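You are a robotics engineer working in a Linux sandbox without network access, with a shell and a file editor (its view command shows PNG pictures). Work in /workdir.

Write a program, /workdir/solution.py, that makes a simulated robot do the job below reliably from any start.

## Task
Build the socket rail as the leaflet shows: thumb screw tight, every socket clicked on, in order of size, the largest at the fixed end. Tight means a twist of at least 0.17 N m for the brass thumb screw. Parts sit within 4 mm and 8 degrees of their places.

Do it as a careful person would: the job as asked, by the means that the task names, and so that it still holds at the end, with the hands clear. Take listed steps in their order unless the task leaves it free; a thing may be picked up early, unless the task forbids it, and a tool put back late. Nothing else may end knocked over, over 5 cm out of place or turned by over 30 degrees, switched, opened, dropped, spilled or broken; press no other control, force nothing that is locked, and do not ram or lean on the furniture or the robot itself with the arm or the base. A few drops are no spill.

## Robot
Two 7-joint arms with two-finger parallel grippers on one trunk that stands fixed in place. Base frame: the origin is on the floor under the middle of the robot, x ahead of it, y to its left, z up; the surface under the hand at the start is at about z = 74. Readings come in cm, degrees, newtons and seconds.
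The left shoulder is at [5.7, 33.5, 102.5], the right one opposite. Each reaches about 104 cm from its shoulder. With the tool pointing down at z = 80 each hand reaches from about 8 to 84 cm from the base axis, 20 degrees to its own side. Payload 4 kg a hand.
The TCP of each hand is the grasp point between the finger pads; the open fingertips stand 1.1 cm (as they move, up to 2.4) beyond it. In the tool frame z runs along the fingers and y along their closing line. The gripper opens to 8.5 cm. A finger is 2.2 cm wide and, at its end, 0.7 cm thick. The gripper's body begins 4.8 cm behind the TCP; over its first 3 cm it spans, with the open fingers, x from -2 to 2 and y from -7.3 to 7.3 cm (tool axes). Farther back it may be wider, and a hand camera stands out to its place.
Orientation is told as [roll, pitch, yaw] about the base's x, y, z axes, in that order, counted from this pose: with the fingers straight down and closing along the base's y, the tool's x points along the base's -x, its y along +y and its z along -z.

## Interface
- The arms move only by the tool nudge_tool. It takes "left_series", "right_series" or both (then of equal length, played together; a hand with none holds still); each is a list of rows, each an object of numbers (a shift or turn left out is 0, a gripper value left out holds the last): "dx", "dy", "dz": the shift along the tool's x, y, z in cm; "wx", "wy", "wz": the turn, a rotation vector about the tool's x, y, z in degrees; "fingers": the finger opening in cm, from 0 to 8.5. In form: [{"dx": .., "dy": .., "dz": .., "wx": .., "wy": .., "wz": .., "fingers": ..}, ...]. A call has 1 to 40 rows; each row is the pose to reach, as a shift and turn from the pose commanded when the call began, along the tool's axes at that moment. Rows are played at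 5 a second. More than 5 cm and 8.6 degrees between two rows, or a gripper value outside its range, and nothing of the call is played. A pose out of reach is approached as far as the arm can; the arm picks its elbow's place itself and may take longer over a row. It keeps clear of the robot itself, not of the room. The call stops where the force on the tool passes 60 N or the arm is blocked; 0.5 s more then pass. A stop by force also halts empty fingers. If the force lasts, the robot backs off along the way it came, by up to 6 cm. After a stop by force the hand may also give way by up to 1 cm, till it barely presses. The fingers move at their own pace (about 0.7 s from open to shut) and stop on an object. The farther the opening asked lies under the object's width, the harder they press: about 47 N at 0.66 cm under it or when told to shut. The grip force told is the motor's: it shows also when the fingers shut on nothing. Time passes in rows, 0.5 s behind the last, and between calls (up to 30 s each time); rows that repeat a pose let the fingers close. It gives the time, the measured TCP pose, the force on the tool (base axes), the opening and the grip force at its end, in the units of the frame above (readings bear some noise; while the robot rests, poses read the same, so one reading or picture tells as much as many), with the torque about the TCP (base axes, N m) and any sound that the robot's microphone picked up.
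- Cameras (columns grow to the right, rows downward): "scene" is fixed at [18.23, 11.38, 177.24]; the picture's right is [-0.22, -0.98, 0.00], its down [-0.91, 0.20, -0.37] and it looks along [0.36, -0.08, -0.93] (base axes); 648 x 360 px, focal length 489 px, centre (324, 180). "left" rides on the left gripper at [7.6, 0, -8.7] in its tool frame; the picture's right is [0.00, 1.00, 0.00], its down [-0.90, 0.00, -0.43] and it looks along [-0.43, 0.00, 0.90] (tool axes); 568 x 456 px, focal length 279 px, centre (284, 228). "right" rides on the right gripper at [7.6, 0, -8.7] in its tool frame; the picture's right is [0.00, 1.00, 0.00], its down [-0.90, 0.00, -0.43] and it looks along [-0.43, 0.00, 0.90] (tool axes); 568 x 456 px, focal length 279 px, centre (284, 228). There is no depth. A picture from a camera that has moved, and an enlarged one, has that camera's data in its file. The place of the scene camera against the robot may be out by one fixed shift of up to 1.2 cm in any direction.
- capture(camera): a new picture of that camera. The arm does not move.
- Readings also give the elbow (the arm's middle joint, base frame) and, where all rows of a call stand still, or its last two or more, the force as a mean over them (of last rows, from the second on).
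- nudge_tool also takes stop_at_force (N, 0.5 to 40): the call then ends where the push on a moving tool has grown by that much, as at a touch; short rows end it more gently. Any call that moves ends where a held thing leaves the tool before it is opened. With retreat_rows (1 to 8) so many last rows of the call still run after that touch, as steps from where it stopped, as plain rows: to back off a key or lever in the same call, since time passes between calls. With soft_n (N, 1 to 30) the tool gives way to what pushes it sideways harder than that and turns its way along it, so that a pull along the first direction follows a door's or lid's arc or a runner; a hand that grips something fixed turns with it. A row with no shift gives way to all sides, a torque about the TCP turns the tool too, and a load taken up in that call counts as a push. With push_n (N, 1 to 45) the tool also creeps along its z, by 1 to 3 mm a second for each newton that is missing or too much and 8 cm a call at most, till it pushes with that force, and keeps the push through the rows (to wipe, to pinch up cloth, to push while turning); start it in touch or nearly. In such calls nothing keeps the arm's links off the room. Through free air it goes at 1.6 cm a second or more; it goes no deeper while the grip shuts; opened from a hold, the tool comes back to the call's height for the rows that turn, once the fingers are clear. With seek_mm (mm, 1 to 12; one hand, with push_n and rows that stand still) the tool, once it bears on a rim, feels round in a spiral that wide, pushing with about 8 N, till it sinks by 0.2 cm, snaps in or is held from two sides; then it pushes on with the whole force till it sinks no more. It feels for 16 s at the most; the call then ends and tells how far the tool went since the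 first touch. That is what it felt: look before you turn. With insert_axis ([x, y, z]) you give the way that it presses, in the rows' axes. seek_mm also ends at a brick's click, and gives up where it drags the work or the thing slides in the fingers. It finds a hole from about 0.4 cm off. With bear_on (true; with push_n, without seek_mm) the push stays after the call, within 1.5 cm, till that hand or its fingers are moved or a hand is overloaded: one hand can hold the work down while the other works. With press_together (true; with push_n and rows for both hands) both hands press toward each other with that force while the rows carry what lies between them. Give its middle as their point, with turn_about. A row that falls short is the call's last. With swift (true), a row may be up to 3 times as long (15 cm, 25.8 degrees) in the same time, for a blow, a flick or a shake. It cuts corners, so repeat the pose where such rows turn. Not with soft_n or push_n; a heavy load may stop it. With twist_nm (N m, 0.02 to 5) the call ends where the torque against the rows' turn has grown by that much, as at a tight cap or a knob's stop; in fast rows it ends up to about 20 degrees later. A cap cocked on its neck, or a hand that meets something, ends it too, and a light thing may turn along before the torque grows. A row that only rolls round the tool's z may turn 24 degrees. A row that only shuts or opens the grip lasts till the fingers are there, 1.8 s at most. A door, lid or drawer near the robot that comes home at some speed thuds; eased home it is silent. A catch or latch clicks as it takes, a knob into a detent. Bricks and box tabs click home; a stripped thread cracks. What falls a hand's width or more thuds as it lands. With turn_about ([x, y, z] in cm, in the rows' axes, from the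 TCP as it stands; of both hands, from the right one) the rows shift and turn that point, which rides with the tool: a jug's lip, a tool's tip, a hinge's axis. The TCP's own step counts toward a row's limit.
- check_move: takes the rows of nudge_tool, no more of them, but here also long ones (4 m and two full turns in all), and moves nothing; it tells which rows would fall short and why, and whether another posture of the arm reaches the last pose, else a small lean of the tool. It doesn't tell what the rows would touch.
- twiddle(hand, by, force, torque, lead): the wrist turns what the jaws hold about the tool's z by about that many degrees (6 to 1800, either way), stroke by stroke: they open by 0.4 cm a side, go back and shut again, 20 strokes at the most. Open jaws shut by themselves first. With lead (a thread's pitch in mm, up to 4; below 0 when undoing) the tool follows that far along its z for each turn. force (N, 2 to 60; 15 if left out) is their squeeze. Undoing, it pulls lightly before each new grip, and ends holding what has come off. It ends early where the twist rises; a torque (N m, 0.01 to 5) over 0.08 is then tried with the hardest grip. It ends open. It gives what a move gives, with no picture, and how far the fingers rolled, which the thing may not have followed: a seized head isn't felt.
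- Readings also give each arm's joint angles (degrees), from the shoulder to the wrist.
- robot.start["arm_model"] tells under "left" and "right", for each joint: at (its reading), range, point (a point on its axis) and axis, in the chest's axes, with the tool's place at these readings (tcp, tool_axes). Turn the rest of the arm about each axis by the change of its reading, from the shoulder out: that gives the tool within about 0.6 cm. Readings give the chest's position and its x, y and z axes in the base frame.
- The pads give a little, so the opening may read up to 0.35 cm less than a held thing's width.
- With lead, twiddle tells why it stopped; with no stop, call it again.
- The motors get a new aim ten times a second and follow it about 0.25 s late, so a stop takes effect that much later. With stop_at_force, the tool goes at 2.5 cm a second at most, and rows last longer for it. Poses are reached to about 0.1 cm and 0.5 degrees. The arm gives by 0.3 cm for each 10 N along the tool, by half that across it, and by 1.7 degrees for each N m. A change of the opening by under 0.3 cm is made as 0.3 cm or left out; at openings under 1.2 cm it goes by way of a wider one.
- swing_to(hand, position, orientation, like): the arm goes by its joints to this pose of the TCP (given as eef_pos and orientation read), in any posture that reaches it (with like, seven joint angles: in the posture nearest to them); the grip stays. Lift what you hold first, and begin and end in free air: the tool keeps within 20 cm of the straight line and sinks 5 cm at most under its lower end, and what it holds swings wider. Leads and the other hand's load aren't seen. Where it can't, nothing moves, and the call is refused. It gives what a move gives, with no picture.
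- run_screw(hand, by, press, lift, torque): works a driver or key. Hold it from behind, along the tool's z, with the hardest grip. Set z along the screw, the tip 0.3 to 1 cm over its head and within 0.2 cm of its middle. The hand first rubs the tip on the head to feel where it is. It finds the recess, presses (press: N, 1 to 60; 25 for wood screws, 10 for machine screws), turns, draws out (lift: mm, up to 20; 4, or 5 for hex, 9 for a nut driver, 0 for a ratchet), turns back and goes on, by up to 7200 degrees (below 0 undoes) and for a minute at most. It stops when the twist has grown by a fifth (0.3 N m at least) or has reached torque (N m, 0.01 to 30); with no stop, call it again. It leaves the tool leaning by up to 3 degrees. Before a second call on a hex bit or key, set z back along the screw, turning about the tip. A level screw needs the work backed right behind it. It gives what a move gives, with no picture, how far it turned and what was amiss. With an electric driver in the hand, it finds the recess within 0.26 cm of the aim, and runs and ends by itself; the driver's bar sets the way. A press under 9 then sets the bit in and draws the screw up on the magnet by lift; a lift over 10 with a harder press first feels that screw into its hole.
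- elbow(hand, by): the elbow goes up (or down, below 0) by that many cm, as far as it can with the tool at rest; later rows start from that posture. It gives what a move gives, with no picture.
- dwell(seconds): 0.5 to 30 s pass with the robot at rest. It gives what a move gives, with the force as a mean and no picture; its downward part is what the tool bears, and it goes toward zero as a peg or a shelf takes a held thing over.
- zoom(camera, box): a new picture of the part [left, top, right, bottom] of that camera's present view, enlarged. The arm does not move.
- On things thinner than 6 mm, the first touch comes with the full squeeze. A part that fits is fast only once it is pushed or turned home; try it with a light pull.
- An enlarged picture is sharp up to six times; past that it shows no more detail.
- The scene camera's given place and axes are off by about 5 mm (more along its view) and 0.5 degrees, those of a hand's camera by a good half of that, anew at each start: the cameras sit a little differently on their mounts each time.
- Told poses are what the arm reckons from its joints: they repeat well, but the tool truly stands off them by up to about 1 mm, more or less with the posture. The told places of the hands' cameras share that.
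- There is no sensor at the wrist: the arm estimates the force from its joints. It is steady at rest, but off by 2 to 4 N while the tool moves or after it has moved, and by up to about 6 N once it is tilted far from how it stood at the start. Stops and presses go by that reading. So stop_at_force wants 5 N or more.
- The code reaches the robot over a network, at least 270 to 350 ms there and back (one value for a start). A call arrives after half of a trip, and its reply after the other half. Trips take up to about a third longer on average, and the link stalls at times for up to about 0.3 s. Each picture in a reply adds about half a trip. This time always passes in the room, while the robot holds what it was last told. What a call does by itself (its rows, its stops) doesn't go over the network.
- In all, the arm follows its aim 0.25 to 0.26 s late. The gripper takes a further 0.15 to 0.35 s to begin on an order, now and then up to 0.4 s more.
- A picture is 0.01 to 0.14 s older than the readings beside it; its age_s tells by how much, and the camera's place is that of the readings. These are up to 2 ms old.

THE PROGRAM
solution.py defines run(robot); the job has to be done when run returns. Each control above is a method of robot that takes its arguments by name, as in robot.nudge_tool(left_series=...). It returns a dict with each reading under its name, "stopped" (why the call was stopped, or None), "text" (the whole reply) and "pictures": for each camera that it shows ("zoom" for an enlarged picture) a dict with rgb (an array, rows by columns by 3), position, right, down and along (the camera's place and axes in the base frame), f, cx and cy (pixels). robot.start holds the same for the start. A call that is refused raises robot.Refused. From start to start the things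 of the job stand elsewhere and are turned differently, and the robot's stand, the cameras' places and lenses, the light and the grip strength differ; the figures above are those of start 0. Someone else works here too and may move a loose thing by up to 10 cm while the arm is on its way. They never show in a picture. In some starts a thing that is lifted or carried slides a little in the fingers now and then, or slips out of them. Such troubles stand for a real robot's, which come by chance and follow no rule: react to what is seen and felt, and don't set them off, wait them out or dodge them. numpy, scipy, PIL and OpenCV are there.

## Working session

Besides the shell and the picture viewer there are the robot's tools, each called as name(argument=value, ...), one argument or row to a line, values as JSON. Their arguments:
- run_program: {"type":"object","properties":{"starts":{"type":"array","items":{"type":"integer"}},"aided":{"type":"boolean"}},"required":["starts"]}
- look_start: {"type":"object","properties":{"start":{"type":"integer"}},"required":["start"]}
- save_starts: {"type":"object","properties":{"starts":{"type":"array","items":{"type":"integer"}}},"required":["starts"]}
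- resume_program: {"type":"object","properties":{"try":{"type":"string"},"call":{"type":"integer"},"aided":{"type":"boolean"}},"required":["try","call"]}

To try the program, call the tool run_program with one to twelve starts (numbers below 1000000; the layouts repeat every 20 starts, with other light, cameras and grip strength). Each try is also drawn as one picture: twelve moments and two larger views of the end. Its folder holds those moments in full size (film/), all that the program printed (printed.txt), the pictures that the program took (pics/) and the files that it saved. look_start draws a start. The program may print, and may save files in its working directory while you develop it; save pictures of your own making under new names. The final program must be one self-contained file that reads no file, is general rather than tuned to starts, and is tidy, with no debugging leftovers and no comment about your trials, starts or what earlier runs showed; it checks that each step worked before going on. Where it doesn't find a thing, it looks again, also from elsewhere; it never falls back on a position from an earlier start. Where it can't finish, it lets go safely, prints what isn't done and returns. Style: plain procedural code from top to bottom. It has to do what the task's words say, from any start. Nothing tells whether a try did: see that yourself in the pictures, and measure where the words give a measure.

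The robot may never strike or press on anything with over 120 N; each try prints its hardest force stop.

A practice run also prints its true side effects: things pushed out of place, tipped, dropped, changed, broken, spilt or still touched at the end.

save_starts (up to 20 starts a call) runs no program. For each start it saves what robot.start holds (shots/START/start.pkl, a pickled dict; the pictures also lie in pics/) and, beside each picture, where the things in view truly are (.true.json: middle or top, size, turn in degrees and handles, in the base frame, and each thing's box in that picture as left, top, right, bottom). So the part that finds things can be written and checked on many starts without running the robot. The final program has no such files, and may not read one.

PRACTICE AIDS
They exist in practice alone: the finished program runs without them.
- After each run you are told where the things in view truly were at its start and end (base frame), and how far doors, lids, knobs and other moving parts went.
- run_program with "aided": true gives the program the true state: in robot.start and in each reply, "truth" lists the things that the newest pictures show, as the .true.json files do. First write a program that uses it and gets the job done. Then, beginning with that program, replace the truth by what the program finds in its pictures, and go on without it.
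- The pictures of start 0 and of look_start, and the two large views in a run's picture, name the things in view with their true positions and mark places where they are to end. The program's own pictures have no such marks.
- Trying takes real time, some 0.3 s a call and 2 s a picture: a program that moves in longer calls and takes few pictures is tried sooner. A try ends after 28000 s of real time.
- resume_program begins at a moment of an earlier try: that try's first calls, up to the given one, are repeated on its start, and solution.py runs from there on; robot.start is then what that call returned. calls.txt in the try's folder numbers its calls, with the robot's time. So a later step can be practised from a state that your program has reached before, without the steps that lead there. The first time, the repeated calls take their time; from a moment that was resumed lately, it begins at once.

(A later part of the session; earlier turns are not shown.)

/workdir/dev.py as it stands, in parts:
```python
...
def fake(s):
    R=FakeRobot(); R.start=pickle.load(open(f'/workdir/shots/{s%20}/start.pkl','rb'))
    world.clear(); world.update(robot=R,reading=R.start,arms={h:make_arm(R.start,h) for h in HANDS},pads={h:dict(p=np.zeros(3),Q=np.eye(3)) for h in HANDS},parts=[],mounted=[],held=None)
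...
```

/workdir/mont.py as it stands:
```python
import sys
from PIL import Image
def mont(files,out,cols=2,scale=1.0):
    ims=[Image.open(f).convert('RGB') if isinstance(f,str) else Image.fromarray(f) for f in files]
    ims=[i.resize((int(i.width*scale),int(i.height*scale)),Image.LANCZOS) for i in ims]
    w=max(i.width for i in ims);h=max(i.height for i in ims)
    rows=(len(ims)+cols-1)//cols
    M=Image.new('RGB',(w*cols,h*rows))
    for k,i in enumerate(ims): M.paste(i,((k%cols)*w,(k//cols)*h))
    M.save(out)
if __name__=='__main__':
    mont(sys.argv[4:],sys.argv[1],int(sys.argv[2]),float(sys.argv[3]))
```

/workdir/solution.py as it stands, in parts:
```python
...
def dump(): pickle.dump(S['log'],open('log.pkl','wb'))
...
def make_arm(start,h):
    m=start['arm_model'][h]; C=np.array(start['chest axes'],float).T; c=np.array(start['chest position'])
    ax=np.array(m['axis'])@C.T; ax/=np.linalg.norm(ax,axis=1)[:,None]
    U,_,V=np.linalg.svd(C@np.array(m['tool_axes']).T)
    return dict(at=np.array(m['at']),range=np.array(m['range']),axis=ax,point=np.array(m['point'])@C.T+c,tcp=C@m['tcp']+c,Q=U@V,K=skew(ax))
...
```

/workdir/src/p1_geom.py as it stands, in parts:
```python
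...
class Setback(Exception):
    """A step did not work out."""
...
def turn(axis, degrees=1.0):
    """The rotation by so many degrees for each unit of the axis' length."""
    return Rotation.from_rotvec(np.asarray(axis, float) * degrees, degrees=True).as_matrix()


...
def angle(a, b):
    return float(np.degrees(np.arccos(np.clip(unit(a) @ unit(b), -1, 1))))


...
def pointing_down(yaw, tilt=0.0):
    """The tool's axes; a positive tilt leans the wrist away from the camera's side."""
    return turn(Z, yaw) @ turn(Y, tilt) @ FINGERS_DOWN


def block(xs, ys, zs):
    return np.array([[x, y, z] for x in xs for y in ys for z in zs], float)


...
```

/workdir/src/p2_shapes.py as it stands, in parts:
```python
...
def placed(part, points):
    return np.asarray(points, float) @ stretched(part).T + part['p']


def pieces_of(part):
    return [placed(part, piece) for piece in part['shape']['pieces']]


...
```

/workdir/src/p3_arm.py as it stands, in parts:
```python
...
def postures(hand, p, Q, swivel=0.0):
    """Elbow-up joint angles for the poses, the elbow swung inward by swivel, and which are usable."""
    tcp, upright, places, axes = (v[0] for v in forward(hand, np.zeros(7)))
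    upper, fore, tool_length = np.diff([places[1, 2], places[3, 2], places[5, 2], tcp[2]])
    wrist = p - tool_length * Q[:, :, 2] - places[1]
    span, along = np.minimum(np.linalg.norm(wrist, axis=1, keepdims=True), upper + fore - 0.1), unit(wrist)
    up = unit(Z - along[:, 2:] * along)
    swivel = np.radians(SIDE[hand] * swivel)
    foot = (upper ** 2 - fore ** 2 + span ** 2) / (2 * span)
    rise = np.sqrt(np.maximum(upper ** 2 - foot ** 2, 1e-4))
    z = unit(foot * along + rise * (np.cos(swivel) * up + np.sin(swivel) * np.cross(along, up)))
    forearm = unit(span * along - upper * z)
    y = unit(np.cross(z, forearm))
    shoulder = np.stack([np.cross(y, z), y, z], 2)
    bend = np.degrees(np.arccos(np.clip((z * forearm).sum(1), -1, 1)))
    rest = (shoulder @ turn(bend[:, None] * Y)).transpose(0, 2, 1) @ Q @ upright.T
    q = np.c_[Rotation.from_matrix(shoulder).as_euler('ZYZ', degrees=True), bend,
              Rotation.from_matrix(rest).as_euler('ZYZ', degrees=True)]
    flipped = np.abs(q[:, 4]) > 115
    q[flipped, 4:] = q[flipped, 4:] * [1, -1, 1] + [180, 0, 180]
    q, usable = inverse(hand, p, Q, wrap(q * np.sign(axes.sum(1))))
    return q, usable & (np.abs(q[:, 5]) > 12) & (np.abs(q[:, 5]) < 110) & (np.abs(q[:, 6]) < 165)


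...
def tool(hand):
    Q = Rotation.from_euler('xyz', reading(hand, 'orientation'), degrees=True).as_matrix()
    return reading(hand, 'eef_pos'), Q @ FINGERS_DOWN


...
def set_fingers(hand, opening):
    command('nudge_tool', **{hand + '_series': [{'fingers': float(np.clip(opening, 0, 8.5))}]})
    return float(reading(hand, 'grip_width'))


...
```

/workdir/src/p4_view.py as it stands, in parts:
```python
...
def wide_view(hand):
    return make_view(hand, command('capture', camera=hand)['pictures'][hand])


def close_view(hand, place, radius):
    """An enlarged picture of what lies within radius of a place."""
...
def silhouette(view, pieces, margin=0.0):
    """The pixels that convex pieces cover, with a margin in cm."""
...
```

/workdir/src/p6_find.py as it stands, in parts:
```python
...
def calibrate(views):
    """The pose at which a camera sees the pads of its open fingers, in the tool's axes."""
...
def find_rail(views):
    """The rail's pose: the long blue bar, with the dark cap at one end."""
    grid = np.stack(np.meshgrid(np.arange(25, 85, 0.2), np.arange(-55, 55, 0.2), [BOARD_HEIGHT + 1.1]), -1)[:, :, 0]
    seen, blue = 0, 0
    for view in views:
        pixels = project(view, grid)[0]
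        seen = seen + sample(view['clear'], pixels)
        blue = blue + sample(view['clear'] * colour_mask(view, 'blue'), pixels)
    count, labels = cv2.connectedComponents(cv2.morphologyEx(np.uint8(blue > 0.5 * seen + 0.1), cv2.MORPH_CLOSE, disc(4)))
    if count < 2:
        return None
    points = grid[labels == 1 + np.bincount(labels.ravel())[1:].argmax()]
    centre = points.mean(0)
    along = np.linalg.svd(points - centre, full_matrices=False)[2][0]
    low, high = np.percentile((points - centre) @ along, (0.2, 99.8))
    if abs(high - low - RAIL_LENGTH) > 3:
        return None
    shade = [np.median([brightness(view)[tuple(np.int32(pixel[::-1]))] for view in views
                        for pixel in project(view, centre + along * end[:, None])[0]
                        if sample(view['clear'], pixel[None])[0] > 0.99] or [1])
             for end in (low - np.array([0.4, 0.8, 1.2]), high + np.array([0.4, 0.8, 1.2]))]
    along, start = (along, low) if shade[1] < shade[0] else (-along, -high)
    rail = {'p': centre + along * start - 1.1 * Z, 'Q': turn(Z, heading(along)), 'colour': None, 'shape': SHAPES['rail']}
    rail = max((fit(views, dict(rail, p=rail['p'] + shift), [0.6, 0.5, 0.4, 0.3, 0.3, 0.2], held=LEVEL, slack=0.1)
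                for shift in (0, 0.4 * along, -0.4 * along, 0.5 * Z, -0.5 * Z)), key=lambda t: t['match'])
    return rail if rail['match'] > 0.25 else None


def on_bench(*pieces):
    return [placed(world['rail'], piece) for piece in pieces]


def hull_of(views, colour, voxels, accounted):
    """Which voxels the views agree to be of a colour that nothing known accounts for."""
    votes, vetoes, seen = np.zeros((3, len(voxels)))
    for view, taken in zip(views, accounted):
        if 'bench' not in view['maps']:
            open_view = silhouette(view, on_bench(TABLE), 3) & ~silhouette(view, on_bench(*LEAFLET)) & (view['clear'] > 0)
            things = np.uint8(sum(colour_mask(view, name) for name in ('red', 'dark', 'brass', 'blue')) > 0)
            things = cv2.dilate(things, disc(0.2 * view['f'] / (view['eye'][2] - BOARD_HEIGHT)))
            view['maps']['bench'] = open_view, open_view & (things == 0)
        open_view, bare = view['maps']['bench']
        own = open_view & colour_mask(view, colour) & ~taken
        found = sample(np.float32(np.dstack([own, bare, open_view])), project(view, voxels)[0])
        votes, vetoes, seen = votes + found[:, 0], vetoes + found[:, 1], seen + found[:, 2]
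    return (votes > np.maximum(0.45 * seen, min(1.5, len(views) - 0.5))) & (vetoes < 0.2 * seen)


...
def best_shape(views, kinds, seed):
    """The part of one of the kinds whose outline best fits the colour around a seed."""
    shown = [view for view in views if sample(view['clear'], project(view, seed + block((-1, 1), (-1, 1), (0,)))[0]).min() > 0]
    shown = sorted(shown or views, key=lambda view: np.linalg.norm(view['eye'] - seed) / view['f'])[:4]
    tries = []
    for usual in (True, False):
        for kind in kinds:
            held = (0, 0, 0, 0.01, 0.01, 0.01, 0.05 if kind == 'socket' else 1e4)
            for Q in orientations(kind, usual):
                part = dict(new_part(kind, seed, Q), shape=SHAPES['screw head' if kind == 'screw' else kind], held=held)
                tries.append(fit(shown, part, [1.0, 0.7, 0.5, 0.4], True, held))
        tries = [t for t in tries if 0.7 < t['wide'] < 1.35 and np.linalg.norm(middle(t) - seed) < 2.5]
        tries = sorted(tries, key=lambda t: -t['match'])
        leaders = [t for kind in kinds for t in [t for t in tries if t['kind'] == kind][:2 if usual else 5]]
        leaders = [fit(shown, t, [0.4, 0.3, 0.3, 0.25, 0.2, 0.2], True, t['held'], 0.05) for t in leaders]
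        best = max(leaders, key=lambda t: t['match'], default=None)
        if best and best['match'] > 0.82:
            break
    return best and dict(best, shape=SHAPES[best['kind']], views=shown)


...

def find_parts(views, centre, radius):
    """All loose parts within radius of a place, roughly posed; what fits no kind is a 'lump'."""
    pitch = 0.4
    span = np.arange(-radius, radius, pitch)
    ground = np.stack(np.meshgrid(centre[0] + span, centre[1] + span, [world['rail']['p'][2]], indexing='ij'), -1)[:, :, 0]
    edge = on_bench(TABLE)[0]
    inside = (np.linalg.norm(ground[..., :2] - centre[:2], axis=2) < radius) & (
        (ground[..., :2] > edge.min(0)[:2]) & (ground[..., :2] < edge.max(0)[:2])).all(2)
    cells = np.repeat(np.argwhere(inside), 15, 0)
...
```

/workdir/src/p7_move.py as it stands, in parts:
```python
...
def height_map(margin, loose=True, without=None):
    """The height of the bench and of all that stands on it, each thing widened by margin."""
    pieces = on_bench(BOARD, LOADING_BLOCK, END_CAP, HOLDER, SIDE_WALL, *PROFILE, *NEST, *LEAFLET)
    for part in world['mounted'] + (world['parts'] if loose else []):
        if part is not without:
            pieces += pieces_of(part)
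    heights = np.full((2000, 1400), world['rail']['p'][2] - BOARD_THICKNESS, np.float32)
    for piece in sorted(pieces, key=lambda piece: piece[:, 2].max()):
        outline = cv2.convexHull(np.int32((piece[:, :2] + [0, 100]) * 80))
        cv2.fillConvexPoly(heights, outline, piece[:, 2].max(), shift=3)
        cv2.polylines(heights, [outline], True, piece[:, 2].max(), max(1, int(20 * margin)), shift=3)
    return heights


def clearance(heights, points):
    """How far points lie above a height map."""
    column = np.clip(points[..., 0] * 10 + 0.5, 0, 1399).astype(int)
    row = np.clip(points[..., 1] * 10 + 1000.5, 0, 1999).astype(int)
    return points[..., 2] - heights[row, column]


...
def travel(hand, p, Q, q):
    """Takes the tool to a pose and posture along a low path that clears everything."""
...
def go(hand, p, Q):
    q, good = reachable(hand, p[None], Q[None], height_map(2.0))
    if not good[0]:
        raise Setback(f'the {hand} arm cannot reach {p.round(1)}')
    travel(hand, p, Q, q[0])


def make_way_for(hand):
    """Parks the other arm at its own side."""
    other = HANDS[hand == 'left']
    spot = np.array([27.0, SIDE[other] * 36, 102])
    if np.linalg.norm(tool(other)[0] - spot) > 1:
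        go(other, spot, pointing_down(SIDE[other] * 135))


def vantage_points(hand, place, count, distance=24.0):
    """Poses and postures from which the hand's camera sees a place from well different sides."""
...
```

View /workdir/m1.png

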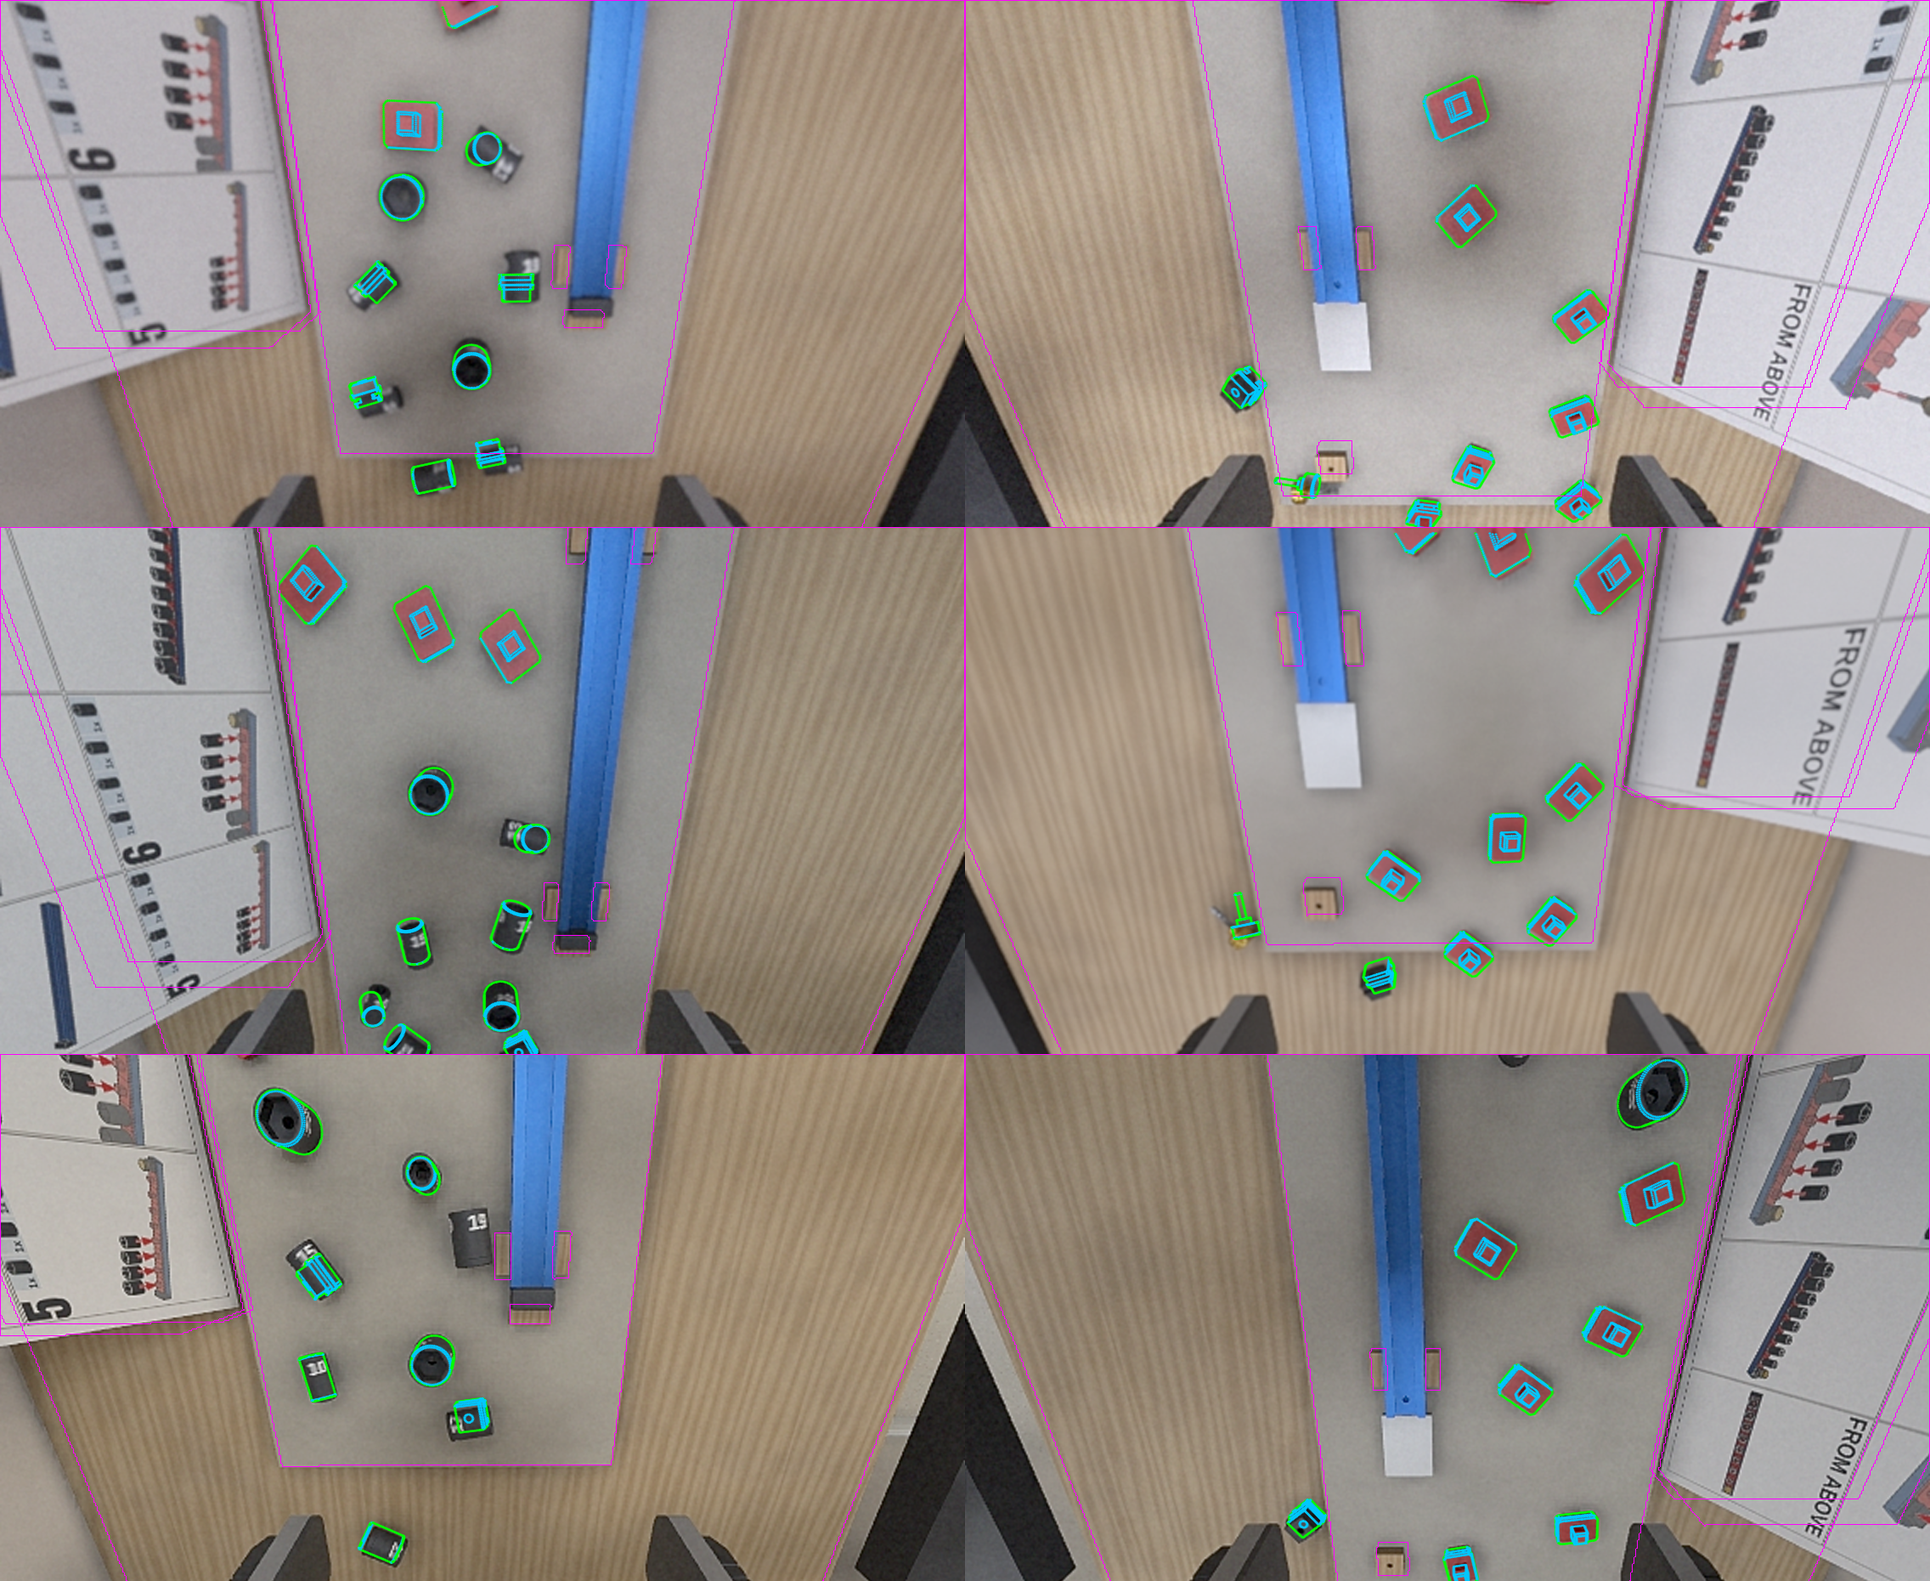

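```bash
cd /workdir; python3 - <<'E'
s=open('/workdir/src/p6_find.py').read()
s=s.replace("held=LEVEL, slack=0.1)","held=LEVEL, slack=0.005)")
s=s.replace("silhouette(view, on_bench(TABLE), 3) &","silhouette(view, on_bench(TABLE)) &")
s=s.replace("[1.0, 0.7, 0.5, 0.4], True, held))","[1.0, 0.7, 0.5, 0.4], True, held, 0.002))").replace("True, t['held'], 0.05)","True, t['held'], 0.005)")
a=s.index("def find_parts")
s=s[:a]+'''def find_parts(views, centre, radius, sharp):
    """What lies loose within radius of a place. What is not told in sharp views stays a 'lump' of its colour."""
    pitch = 0.4
    span = np.arange(-radius, radius, pitch)
    ground = np.stack(np.meshgrid(centre[0] + span, centre[1] + span, world['rail']['p'][2:], indexing='ij'), -1)[:, :, 0]
    on_table = (ground - world['rail']['p']) @ world['rail']['Q']
    inside = ((on_table > TABLE.min(0) + 2) & (on_table < TABLE.max(0) - 2))[..., :2].all(2)
    inside &= np.linalg.norm((ground - centre)[..., :2], axis=2) < radius
    cells = np.repeat(np.argwhere(inside), 15, 0)
    voxels = ground[tuple(cells.T)] + np.tile(np.arange(15) * pitch - 0.9, inside.sum())[:, None] * Z
    free = clearance(height_map(0, loose=False), voxels) > 0.15
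    cells, voxels = cells[free], voxels[free]
    known = on_bench(END_CAP) + [piece for part in world['mounted'] for piece in pieces_of(part)]
    accounted = [silhouette(view, known, 0.3) for view in views]
    found = []
    for colour, least in (('red', 1.5), ('brass', 0.8), ('dark', 2.0)):
        alive = np.flatnonzero(hull_of(views, colour, voxels, accounted))
        for _ in range(20):
            thickness = np.zeros(inside.shape)
            np.add.at(thickness, tuple(cells[alive].T), 1)
            peak = np.unravel_index(ndimage.gaussian_filter(thickness, 1.8).argmax(), inside.shape)
            apart = np.linalg.norm(cells[alive] - peak, axis=1) * pitch
            if (apart < 1.7).sum() * pitch ** 3 < least:
                break
            seed = voxels[alive[apart < 1.7]].mean(0)
            part = sharp and best_shape(views, [kind for kind in COLOURS if COLOURS[kind] == colour], seed)
            if part and part['match'] > 0.5:
                alive = alive[apart > 1.2]
                accounted = [taken | silhouette(view, pieces_of(part), 0.25) for view, taken in zip(views, accounted)]
                alive = alive[hull_of(views, colour, voxels[alive], accounted)]
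            else:
                lump = voxels[alive[apart < 2.8]] - seed
                lump = (lump[:, None] + block((-0.3, 0.3), (-0.3, 0.3), (0.2,))).reshape(-1, 3)
                part = {'kind': 'lump', 'colour': colour, 'p': seed, 'Q': np.eye(3), 'shape': {'pieces': [lump]}}
                alive = alive[apart > 2.8]
            found.append(part)
    return found


'''
open('/workdir/src/p6_find.py','w').write(s)
s=open('/workdir/src/p7_move.py').read()
s=s.replace('''    pieces = on_bench(BOARD,''','''    if world['rail'] is None:
        return np.full((2000, 1400), BOARD_HEIGHT + 5, np.float32)
    pieces = on_bench(BOARD,''')
open('/workdir/src/p7_move.py','w').write(s)
E
cat > src/p8_look.py <<'E'
# ---------------------------------------------------------------- looking

def calibrate_camera(hand):
    set_fingers(hand, 8.5)
    for x, y, yaw in ((30, 22, 45), (33, 14, 90), (32, 28, 135)):
        go(hand, np.array([x, SIDE[hand] * y, BOARD_HEIGHT + 15]), pointing_down(SIDE[hand] * yaw))
        p, Q = tool(hand)
        pads = calibrate([close_view(hand, p + Q @ [0, side * 4.6, -0.5], 2.4) for side in (1, -1)])
        if pads['match'] > 0.65:
            world['pads'][hand] = pads
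            return
    raise Setback(f'the {hand} camera does not show its fingers clearly')


def survey_views(stations):
    views = []
    for hand in HANDS:
        make_way_for(hand)
        set_fingers(hand, 8.5)
        for x, y, yaw in stations:
            go(hand, np.array([x, SIDE[hand] * y, BOARD_HEIGHT + 31]), pointing_down(SIDE[hand] * yaw))
            views.append(wide_view(hand))
    return views


NEAR_STATIONS = ((48, 30, 90), (62, 30, 90), (62, 8, 90), (46, 8, 90))
FAR_STATIONS = ((30, 12, 90), (38, 30, 180), (50, 5, 180), (55, 12, 30), (58, 33, 30))


def look_from_around(hand, place, radius, count=3):
    make_way_for(hand)
    set_fingers(hand, 8.5)
    views = []
    for p, Q, q in vantage_points(hand, place, count):
        travel(hand, p, Q, q)
        views.append(close_view(hand, place, radius))
    return views


def hand_for(place):
    return 'left' if place[1] > 0 else 'right'


E
cat > src/x_log.py <<'E'
import pickle as _pk, time as _tm
_LOG=[]
_mv=make_view
def make_view(hand,picture):
    v=_mv(hand,picture)
    pic=dict(picture); pic['rgb']=cv2.imencode('.jpg',picture['rgb'][...,::-1],[1,96,cv2.IMWRITE_JPEG_SAMPLING_FACTOR,cv2.IMWRITE_JPEG_SAMPLING_FACTOR_444])[1]
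    v['n']=len(_LOG)
    _LOG.append(dict(hand=hand,pic=pic,r={k:x for k,x in world['reading'].items() if k not in('pictures','text','truth','arm_model')},pads={k:world['pads'][hand][k] for k in 'pQ'}))
    return v
_NOTES=[]
def note(*a): _NOTES.append(a)
def _dump(): _pk.dump(dict(views=_LOG,notes=_NOTES,start={k:x for k,x in world['robot'].start.items() if k!='pictures'}),open('log.pkl','wb'))
np.set_printoptions(precision=2,suppress=True,linewidth=170)
E
cat > e9.py <<'E'
def run(robot):
    world.clear()
    world.update(robot=robot, reading=robot.start, arms={h: make_arm(robot.start, h) for h in HANDS}, rail=None,
                 pads={h: dict(p=np.zeros(3), Q=np.eye(3)) for h in HANDS}, parts=[], mounted=[], held=None)
    try:
        for hand in HANDS:
            make_way_for(hand); calibrate_camera(hand); note('cal',hand,world['pads'][hand]['match'])
        views=survey_views(NEAR_STATIONS); note('survey',[v['n'] for v in views])
        R=world['rail']=find_rail(views); note('rail',R['p'],R['Q'])
        world['parts']=find_parts(views,placed(R,[14,-5,0]),65,False)
        print('rail',R['p'],{c:sum(p['colour']==c for p in world['parts']) for c in('red','brass','dark')})
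        todo=sorted(world['parts'],key=lambda p:-p['p'][1])
        while todo:
            c=todo[0]['p']; todo=[p for p in todo if np.linalg.norm(p['p']-c)>5.5]
            V=look_from_around(hand_for(c),c,8); note('look',c,[v['n'] for v in V])
    except Setback as e: print('SETBACK',e)
    finally: _dump()
E
cat > exp.sh <<'E'
#!/bin/bash
cat src/p[0-9]*.py src/x_log.py $@ > solution.py
E
./exp.sh e9.py; cat > t13.py <<'E'
exec(open('dev.py').read())
fake(0); world['rail']=dict(p=np.array([54.17,-12.33,75.2]),Q=turn(Z,90))
def swing(hand,p,Q,q):
    world['reading']=dict(world['reading']); r=world['reading']; r[hand+'_eef_pos']=p; r[hand+'_orientation']=Rotation.from_matrix(Q@FINGERS_DOWN).as_euler('xyz',degrees=True); r[hand+'_joint angles']=q; print(' swing',hand,p,q.round())
for hand in HANDS:
    make_way_for(hand)
    for x,y,yaw in ((30, 22, 45), (33, 14, 90), (32, 28, 135))+NEAR_STATIONS+FAR_STATIONS:
        try: go(hand,np.array([x,SIDE[hand]*y,106.]),pointing_down(SIDE[hand]*yaw))
        except Setback as e: print(e)
t=time.time()
for c in ([79,-30,76],[73,0,76],[74,-12,76.]):
    for p,Q,q in vantage_points('right',np.array(c),3): print(c,angle(Q[:,2],-Z)); travel('right',p,Q,q)
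print(time.time()-t)
E
python3 t13.py | tail -62
```

```text
 swing left [ 55.  12. 106.] [ 23.  31.   0.  61.  -0.  87. 127.]
 swing left [ 57.73  31.09 106.  ] [  2.  29.   0.  65.   0.  86. 148.]
 swing left [ 58.  33. 106.] [ -0.  29.   0.  65.   0.  86. 150.]
 swing left [ 51.54  33.62 105.17] [ 23.  26.  29.  75.  -2.  87. 136.]
 swing left [ 39.92  34.75 103.67] [ 65.  26.  81.  99.  -9.  80. 109.]
 swing left [ 28.29  35.88 102.17] [103.  21. 133. 121. -14.  74.  85.]
 swing left [ 27.  36. 102.] [105.  22. 139. 123. -15.  75.  85.]
 swing right [ 29.73 -23.27 105.64] [112.  28. 126. 112. -23.  85. 146.]
 swing right [ 30. -22. 106.] [115.  26. 124. 111. -22.  85. 149.]
 swing right [ 30.86 -19.71 106.  ] [ 98.  15.  88. 102. -12.  89. 114.]
 swing right [ 32.   -16.67 106.  ] [65.  9. 41. 97. -6. 87. 82.]
 swing right [ 33. -14. 106.] [ 35.   3.   0. 100.   0.  76.  55.]
 swing right [ 32.57 -20.   106.  ] [69. 10. 53. 98. -7. 88. 56.]
 swing right [ 32.14 -26.   106.  ] [105.  12. 106. 106. -10.  84.  54.]
 swing right [ 32. -28. 106.] [101.  26. 123. 111. -21.  85.  72.]
 swing right [ 39.62 -28.95 106.  ] [ 57.  19.  65.  92. -10.  89.  75.]
 swing right [ 44.95 -29.62 106.  ] [24. 17. 23. 86. -4. 86. 82.]
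 swing right [ 48. -30. 106.] [ 4. 16.  0. 86.  0. 79. 86.]
 swing right [ 62. -30. 106.] [ 3. 36.  0. 53.  0. 91. 87.]
 swing right [ 62.   -11.67 106.  ] [21. 43. -0. 40.  0. 97. 69.]
 swing right [ 62.  -8. 106.] [ 24.  46.  -0.  34.   0. 100.  66.]
 swing right [ 46.  -8. 106.] [32. 22.  0. 76.  0. 82. 58.]
 swing right [ 30. -12. 106.] [ 41.   2.   0. 102.   0.  76.  49.]
 swing right [ 36.4 -26.4 106. ] [ 12.   1.   0. 103.   0.  76.   6.]
 swing right [ 38. -30. 106.] [  5.   2.   0. 102.   0.  76.  -5.]
 swing right [ 45.71 -13.93 106.  ] [ 25.  18.  -0.  82.   0.  80. -25.]
 swing right [ 50.  -5. 106.] [ 32.  30.   0.  64.   0.  86. -32.]
 swing right [ 55. -12. 106.] [ 23.  31.   0.  61.   0.  87. 127.]
 swing right [ 57.73 -31.09 106.  ] [  2.  29.   0.  65.   0.  86. 148.]
 swing right [ 58. -33. 106.] [ -0.  29.   0.  65.   0.  86. 150.]
[79, -30, 76] 12.722728888366419
 swing right [ 75.97 -30.66  89.69] [  1.  52.  -0.  54.  -3.  62. 125.]
[79, -30, 76] 37.81386273709427
 swing right [ 75.35 -35.08  88.04] [-13.  56.   0.  52. -27.  67.  82.]
 swing right [ 74.99 -37.6   87.1 ] [-20.  57.   0.  58. -42.  65.  61.]
[79, -30, 76] 6.620571650660728
 swing right [ 76.87 -32.74  89.13] [ -6.  62.   0.  35. -14.  80.  38.]
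 swing right [ 77.61 -30.8   89.95] [ 0. 62. -0. 31. -3. 81. 30.]
[73, 0, 76] 9.938826889393107
 swing right [ 73.34 -25.78  90.48] [ 5. 53. -0. 49. -3. 71. 30.]
 swing right [ 68.32 -15.74  90.92] [15. 47. -0. 62. -2. 64. 32.]
 swing right [68.27 -6.08 90.5 ] [23. 50. -0. 55. -0. 65. 35.]
 swing right [70.83 -1.05 89.83] [26. 58. -0. 40. -0. 72. 36.]
[73, 0, 76] 32.237586466607176
 swing right [69.77 -5.06 88.4 ] [ 14.  49.  -0.  67. -28.  50.  -8.]
 swing right [69.38 -6.56 87.87] [ 12.  46.  -0.  77. -38.  40. -27.]
[73, 0, 76] 32.23758646660716
 swing right [67.3  -4.48 87.87] [ 22.  42.   0.  86. -15.  25.  70.]
 swing right [66.44 -3.62 87.87] [ 25.  40.  -0.  91.  -8.  17. 113.]
[74, -12, 76.0] 30.42124770955802
 swing right [ 68.47 -16.45  88.11] [  7.  39.  -0.  91. -35.  28. 119.]
[74, -12, 76.0] 32.23758646660716
 swing right [ 69.04 -13.15  88.04] [ 12.  46.  -0.  71. -15.  50.  88.]
 swing right [69.71 -9.3  87.95] [24. 56. -0. 49.  8. 71. 46.]
 swing right [70.38 -5.44 87.87] [37. 68. -0. 29. 32. 88.  2.]
[74, -12, 76.0] 32.237586466607176
 swing right [67.58 -7.47 88.66] [34. 60. -0. 43. 26. 81. -2.]
 swing right [ 65.1  -10.89  89.35] [24. 51. -0. 55.  8. 74. -4.]
 swing right [ 65.   -14.36  89.38] [ 10.  45.  -0.  68. -16.  62.  -8.]
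 swing right [ 67.45 -17.18  88.69] [  2.  44.  -0.  79. -34.  50. -13.]
 swing right [ 70.38 -18.56  87.87] [ -0.  46.  -0.  78. -40.  47. -15.]
0.2702474594116211
```

```bash
cd /workdir; python3 - <<'E'
s=open('/workdir/src/p3_arm.py').read()
s=s.replace('''    flipped = np.abs(q[:, 4]) > 115
    q[flipped, 4:] = q[flipped, 4:] * [1, -1, 1] + [180, 0, 180]
''','''    for flipped, j in ((np.abs(q[:, 2]) > 90, 0), (np.abs(q[:, 4]) > 115, 4)):
        q[flipped, j:j + 3] = q[flipped, j:j + 3] * [1, -1, 1] + [180, 0, 180]
''')
open('/workdir/src/p3_arm.py','w').write(s)
E
python3 t13.py | head -24; ./exp.sh e9.py
```

```text
 swing right [ 33.38 -31.45 101.9 ] [ -4.   1. -14. 112.   6.  71.  71.]
 swing right [ 27. -36. 102.] [ -9. -11.   0. 121.   0.  70.  54.]
 swing left [ 38.87  25.3  104.8 ] [  1.   8. -21.  98.  10.  78. 130.]
 swing left [ 30.  22. 106.] [ 24.  -6.   0. 109.   0.  76. 111.]
 swing left [ 33.  14. 106.] [ 35.   3.   0. 100.  -0.  76.  55.]
 swing left [ 32.  28. 106.] [ 11.  -6.   0. 109.  -0.  76.  34.]
 swing left [ 48.  30. 106.] [ 4. 16.  0. 86. -0. 79. 86.]
 swing left [ 62.  30. 106.] [ 3. 36.  0. 53. -0. 91. 87.]
 swing left [ 62.    11.67 106.  ] [21. 43. -0. 40. -0. 97. 69.]
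 swing left [ 62.   8. 106.] [ 24.  46.  -0.  34.  -0. 100.  66.]
 swing left [ 46.   8. 106.] [32. 22.  0. 76. -0. 82. 58.]
 swing left [ 30.  12. 106.] [ 41.   2.   0. 102.  -0.  76.  49.]
 swing left [ 36.4  26.4 106. ] [ 12.   1.   0. 103.  -0.  76.   6.]
 swing left [ 38.  30. 106.] [  5.   2.   0. 102.  -0.  76.  -5.]
 swing left [ 45.71  13.93 106.  ] [ 25.  18.  -0.  82.  -0.  80. -25.]
 swing left [ 50.   5. 106.] [ 32.  30.   0.  64.  -0.  86. -32.]
 swing left [ 55.  12. 106.] [ 23.  31.   0.  61.  -0.  87. 127.]
 swing left [ 57.73  31.09 106.  ] [  2.  29.   0.  65.   0.  86. 148.]
 swing left [ 58.  33. 106.] [ -0.  29.   0.  65.   0.  86. 150.]
 swing left [ 28.82  35.82 102.24] [ -7.  -9.   0. 119.   0.  70.  59.]
 swing left [ 27.  36. 102.] [ -8. -11.   0. 121.   0.  70.  53.]
 swing right [ 29.7 -23.4 105.6] [ 22.  -7.   0. 111.   0.  76. 104.]
 swing right [ 30. -22. 106.] [ 24.  -6.   0. 109.   0.  76. 111.]
 swing right [ 33. -14. 106.] [ 35.   3.   0. 100.   0.  76.  55.]
```

run_program(
  starts=[10,11,12,19],
)

```text
start 10: the program ran to its end; ended at 330 s after 208 calls; force stops 0; side effects: none; picture: runs/012_start10/film.png
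truly, at the start (base frame, cm): red rail clip middle [62.4, 2.7, 76.4], turned -88.0 degrees; red rail clip middle [59.6, -12.6, 76.4], turned 167.0 degrees; red rail clip middle [65.9, -30.7, 75.7], turned -1.0 degrees; red rail clip middle [75.8, -30.2, 76.0], turned -23.0 degrees; red rail clip middle [63.0, 8.9, 76.4], turned 154.0 degrees; red rail clip middle [72.8, -9.4, 76.4], turned -86.0 degrees; red rail clip middle [57.1, -31.1, 75.2], turned 179.0 degrees; red rail clip middle [64.7, -23.0, 76.4], turned -46.0 degrees; black rail stop middle [42.5, -8.8, 75.3], turned 169.0 degrees; twenty-four millimetre impact socket middle [63.4, 33.3, 77.1], turned 136.0 degrees; twenty-two millimetre impact socket middle [69.8, 14.2, 77.1], turned -55.0 degrees; twenty-one millimetre impact socket middle [68.2, 39.1, 76.7], turned -120.0 degrees; nineteen millimetre impact socket middle [62.2, 25.1, 77.1], turned -90.0 degrees; seventeen millimetre impact socket middle [61.8, 41.1, 76.5], turned -167.0 degrees; fifteen millimetre impact socket middle [67.5, 21.8, 76.4], turned -58.0 degrees; thirteen millimetre impact socket middle [61.4, 19.4, 76.4], turned 95.0 degrees
truly, at the end (base frame, cm): red rail clip middle [62.4, 2.7, 76.4], turned -88.0 degrees; red rail clip middle [59.6, -12.6, 76.4], turned 167.0 degrees; red rail clip middle [65.9, -30.7, 75.7], turned -1.0 degrees; red rail clip middle [75.8, -30.2, 76.0], turned -23.0 degrees; red rail clip middle [63.0, 8.9, 76.4], turned 154.0 degrees; red rail clip middle [72.8, -9.4, 76.4], turned -86.0 degrees; red rail clip middle [57.1, -31.1, 75.2], turned 179.0 degrees; red rail clip middle [64.7, -23.0, 76.4], turned -46.0 degrees; black rail stop middle [42.5, -8.8, 75.3], turned 169.0 degrees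; twenty-four millimetre impact socket middle [63.4, 33.3, 77.1], turned 136.0 degrees; twenty-two millimetre impact socket middle [69.8, 14.2, 77.1], turned -55.0 degrees; twenty-one millimetre impact socket middle [68.2, 39.1, 76.7], turned -120.0 degrees; nineteen millimetre impact socket middle [62.2, 25.1, 77.1], turned -90.0 degrees; seventeen millimetre impact socket middle [61.8, 41.1, 76.5], turned -167.0 degrees; fifteen millimetre impact socket middle [67.5, 21.8, 76.4], turned -58.0 degrees; thirteen millimetre impact socket middle [61.4, 19.4, 76.4], turned 95.0 degrees
rail [54.23 -7.18 75.42] {'red': 9, 'brass': 1, 'dark': 10}

start 11: the program ran to its end; ended at 362 s after 222 calls; force stops 0; side effects: none; picture: runs/012_start11/film.png
truly, at the start (base frame, cm): red rail clip middle [74.8, -5.8, 76.4], turned 0.0 degrees; red rail clip middle [70.6, -15.2, 76.4], turned 154.0 degrees; red rail clip middle [58.4, -19.0, 76.4], turned 129.0 degrees; red rail clip middle [78.7, -21.8, 76.1], turned -55.0 degrees; red rail clip middle [63.6, -7.7, 76.4], turned -105.0 degrees; red rail clip middle [73.7, 8.0, 76.4], turned 124.0 degrees; red rail clip middle [74.5, -31.0, 75.2], turned -166.0 degrees; red rail clip middle [68.5, -20.9, 76.4], turned -19.0 degrees; black rail stop middle [55.6, -28.9, 76.3], turned 66.0 degrees; twenty-four millimetre impact socket middle [60.4, 36.3, 77.1], turned -54.0 degrees; twenty-two millimetre impact socket middle [67.4, 15.1, 77.1], turned -106.0 degrees; nineteen millimetre impact socket middle [62.2, 25.1, 77.1], turned -90.0 degrees; seventeen millimetre impact socket middle [60.7, 44.8, 75.9], turned 88.0 degrees; fifteen millimetre impact socket middle [72.2, 22.9, 76.4], turned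 163.0 degrees; thirteen millimetre impact socket middle [60.6, 19.9, 76.4], turned -52.0 degrees; ten millimetre impact socket middle [67.5, 33.6, 76.3], turned 174.0 degrees
truly, at the end (base frame, cm): red rail clip middle [74.8, -5.8, 76.4], turned 0.0 degrees; red rail clip middle [70.6, -15.2, 76.4], turned 154.0 degrees; red rail clip middle [58.4, -19.0, 76.4], turned 129.0 degrees; red rail clip middle [78.7, -21.8, 76.1], turned -55.0 degrees; red rail clip middle [63.6, -7.7, 76.4], turned -105.0 degrees; red rail clip middle [73.7, 8.0, 76.4], turned 124.0 degrees; red rail clip middle [74.5, -31.0, 75.2], turned -166.0 degrees; red rail clip middle [68.5, -20.9, 76.4], turned -19.0 degrees; black rail stop middle [55.6, -28.9, 76.3], turned 66.0 degrees; twenty-four millimetre impact socket middle [60.4, 36.3, 77.1], turned -54.0 degrees; twenty-two millimetre impact socket middle [67.4, 15.1, 77.1], turned -106.0 degrees; twenty-one millimetre impact socket middle [69.5, 41.9, 76.7], turned 17.0 degrees; nineteen millimetre impact socket middle [62.2, 25.1, 77.1], turned -90.0 degrees; seventeen millimetre impact socket middle [60.7, 44.8, 75.9], turned 88.0 degrees; fifteen millimetre impact socket middle [72.2, 22.9, 76.4], turned 163.0 degrees; thirteen millimetre impact socket middle [60.6, 19.9, 76.4], turned -52.0 degrees
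rail [54.14 -7.26 75.36] {'red': 9, 'brass': 1, 'dark': 11}

start 12: the program ran to its end; ended at 344 s after 207 calls; force stops 0; side effects: none; picture: runs/012_start12/film.png
truly, at the start (base frame, cm): red rail clip middle [63.6, -11.7, 76.4], turned -86.0 degrees; red rail clip middle [72.4, 13.5, 76.4], turned 6.0 degrees; red rail clip middle [67.2, -20.4, 76.4], turned 107.0 degrees; red rail clip middle [82.6, -27.1, 76.4], turned 46.0 degrees; red rail clip middle [79.3, 13.9, 76.4], turned -32.0 degrees; red rail clip middle [64.1, 5.4, 76.4], turned 93.0 degrees; red rail clip middle [68.2, -26.8, 76.4], turned -94.0 degrees; red rail clip middle [75.6, -29.9, 76.2], turned -127.0 degrees; black rail stop middle [52.5, -6.5, 76.3], turned -147.0 degrees; twenty-four millimetre impact socket middle [67.2, 31.7, 77.1], turned -90.0 degrees; twenty-two millimetre impact socket middle [73.8, 18.5, 77.1], turned -90.0 degrees; twenty-one millimetre impact socket middle [71.9, 41.1, 76.7], turned -76.0 degrees; nineteen millimetre impact socket middle [67.2, 25.1, 77.1], turned -90.0 degrees; seventeen millimetre impact socket middle [64.4, 37.7, 76.5], turned -81.0 degrees; fifteen millimetre impact socket middle [71.7, 24.0, 76.4], turned 11.0 degrees; thirteen millimetre impact socket middle [65.1, 19.8, 76.4], turned -27.0 degrees
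truly, at the end (base frame, cm): red rail clip middle [63.6, -11.7, 76.4], turned -86.0 degrees; red rail clip middle [72.4, 13.5, 76.4], turned 6.0 degrees; red rail clip middle [67.2, -20.4, 76.4], turned 107.0 degrees; red rail clip middle [82.6, -27.1, 76.4], turned 46.0 degrees; red rail clip middle [79.3, 13.9, 76.4], turned -32.0 degrees; red rail clip middle [64.1, 5.4, 76.4], turned 93.0 degrees; red rail clip middle [68.2, -26.8, 76.4], turned -94.0 degrees; red rail clip middle [75.6, -29.9, 76.2], turned -127.0 degrees; black rail stop middle [52.5, -6.5, 76.3], turned -147.0 degrees; twenty-two millimetre impact socket middle [73.8, 18.5, 77.1], turned -90.0 degrees; nineteen millimetre impact socket middle [67.2, 25.1, 77.1], turned -90.0 degrees; seventeen millimetre impact socket middle [64.4, 37.7, 76.5], turned -81.0 degrees; fifteen millimetre impact socket middle [71.7, 24.0, 76.4], turned 11.0 degrees; thirteen millimetre impact socket middle [65.1, 19.8, 76.4], turned -27.0 degrees; ten millimetre impact socket middle [72.7, 33.6, 76.3], turned -1.0 degrees; brass thumb screw middle [42.6, -23.2, 75.2], turned 8.0 degrees
rail [59.14 -7.34 75.15] {'red': 12, 'brass': 1, 'dark': 12}

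start 19: the program ran to its end; ended at 353 s after 214 calls; force stops 0; side effects: none; picture: runs/012_start19/film.png
truly, at the start (base frame, cm): red rail clip middle [59.4, 4.9, 76.4], turned -15.0 degrees; red rail clip middle [69.0, -1.8, 76.4], turned 77.0 degrees; red rail clip middle [61.4, -28.4, 76.4], turned 160.0 degrees; red rail clip middle [74.4, -35.1, 76.1], turned -58.0 degrees; red rail clip middle [64.4, 11.8, 76.4], turned 96.0 degrees; red rail clip middle [60.4, -14.5, 76.4], turned -83.0 degrees; red rail clip middle [81.4, -23.4, 75.1], turned 93.0 degrees; red rail clip middle [67.8, -24.0, 76.4], turned -75.0 degrees; black rail stop middle [55.0, -23.0, 76.3], turned 139.0 degrees; twenty-four millimetre impact socket middle [60.1, 27.7, 77.1], turned -99.0 degrees; twenty-two millimetre impact socket middle [70.8, 11.6, 77.1], turned -177.0 degrees; twenty-one millimetre impact socket middle [67.1, 39.8, 76.1], turned 47.0 degrees; nineteen millimetre impact socket middle [62.2, 20.1, 77.1], turned -90.0 degrees; seventeen millimetre impact socket middle [60.5, 35.8, 76.5], turned 78.0 degrees; fifteen millimetre impact socket middle [72.9, 17.8, 76.4], turned 5.0 degrees; thirteen millimetre impact socket middle [59.9, 10.8, 76.4], turned 176.0 degrees
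truly, at the end (base frame, cm): red rail clip middle [59.4, 4.9, 76.4], turned -15.0 degrees; red rail clip middle [69.0, -1.8, 76.4], turned 77.0 degrees; red rail clip middle [61.4, -28.4, 76.4], turned 160.0 degrees; red rail clip middle [74.4, -35.1, 76.1], turned -58.0 degrees; red rail clip middle [64.4, 11.8, 76.4], turned 96.0 degrees; red rail clip middle [60.4, -14.5, 76.4], turned -83.0 degrees; red rail clip middle [81.4, -23.4, 75.1], turned 93.0 degrees; red rail clip middle [67.8, -24.0, 76.4], turned -75.0 degrees; black rail stop middle [55.0, -23.0, 76.3], turned 139.0 degrees; twenty-four millimetre impact socket middle [60.1, 27.7, 77.1], turned -99.0 degrees; twenty-two millimetre impact socket middle [70.8, 11.6, 77.1], turned -177.0 degrees; twenty-one millimetre impact socket middle [67.1, 39.8, 76.1], turned 47.0 degrees; nineteen millimetre impact socket middle [62.2, 20.1, 77.1], turned -90.0 degrees; seventeen millimetre impact socket middle [60.5, 35.8, 76.5], turned 78.0 degrees; fifteen millimetre impact socket middle [72.9, 17.8, 76.4], turned 5.0 degrees; thirteen millimetre impact socket middle [59.9, 10.8, 76.4], turned 176.0 degrees
rail [ 54.26 -12.23  75.3 ] {'red': 10, 'brass': 1, 'dark': 10}
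```

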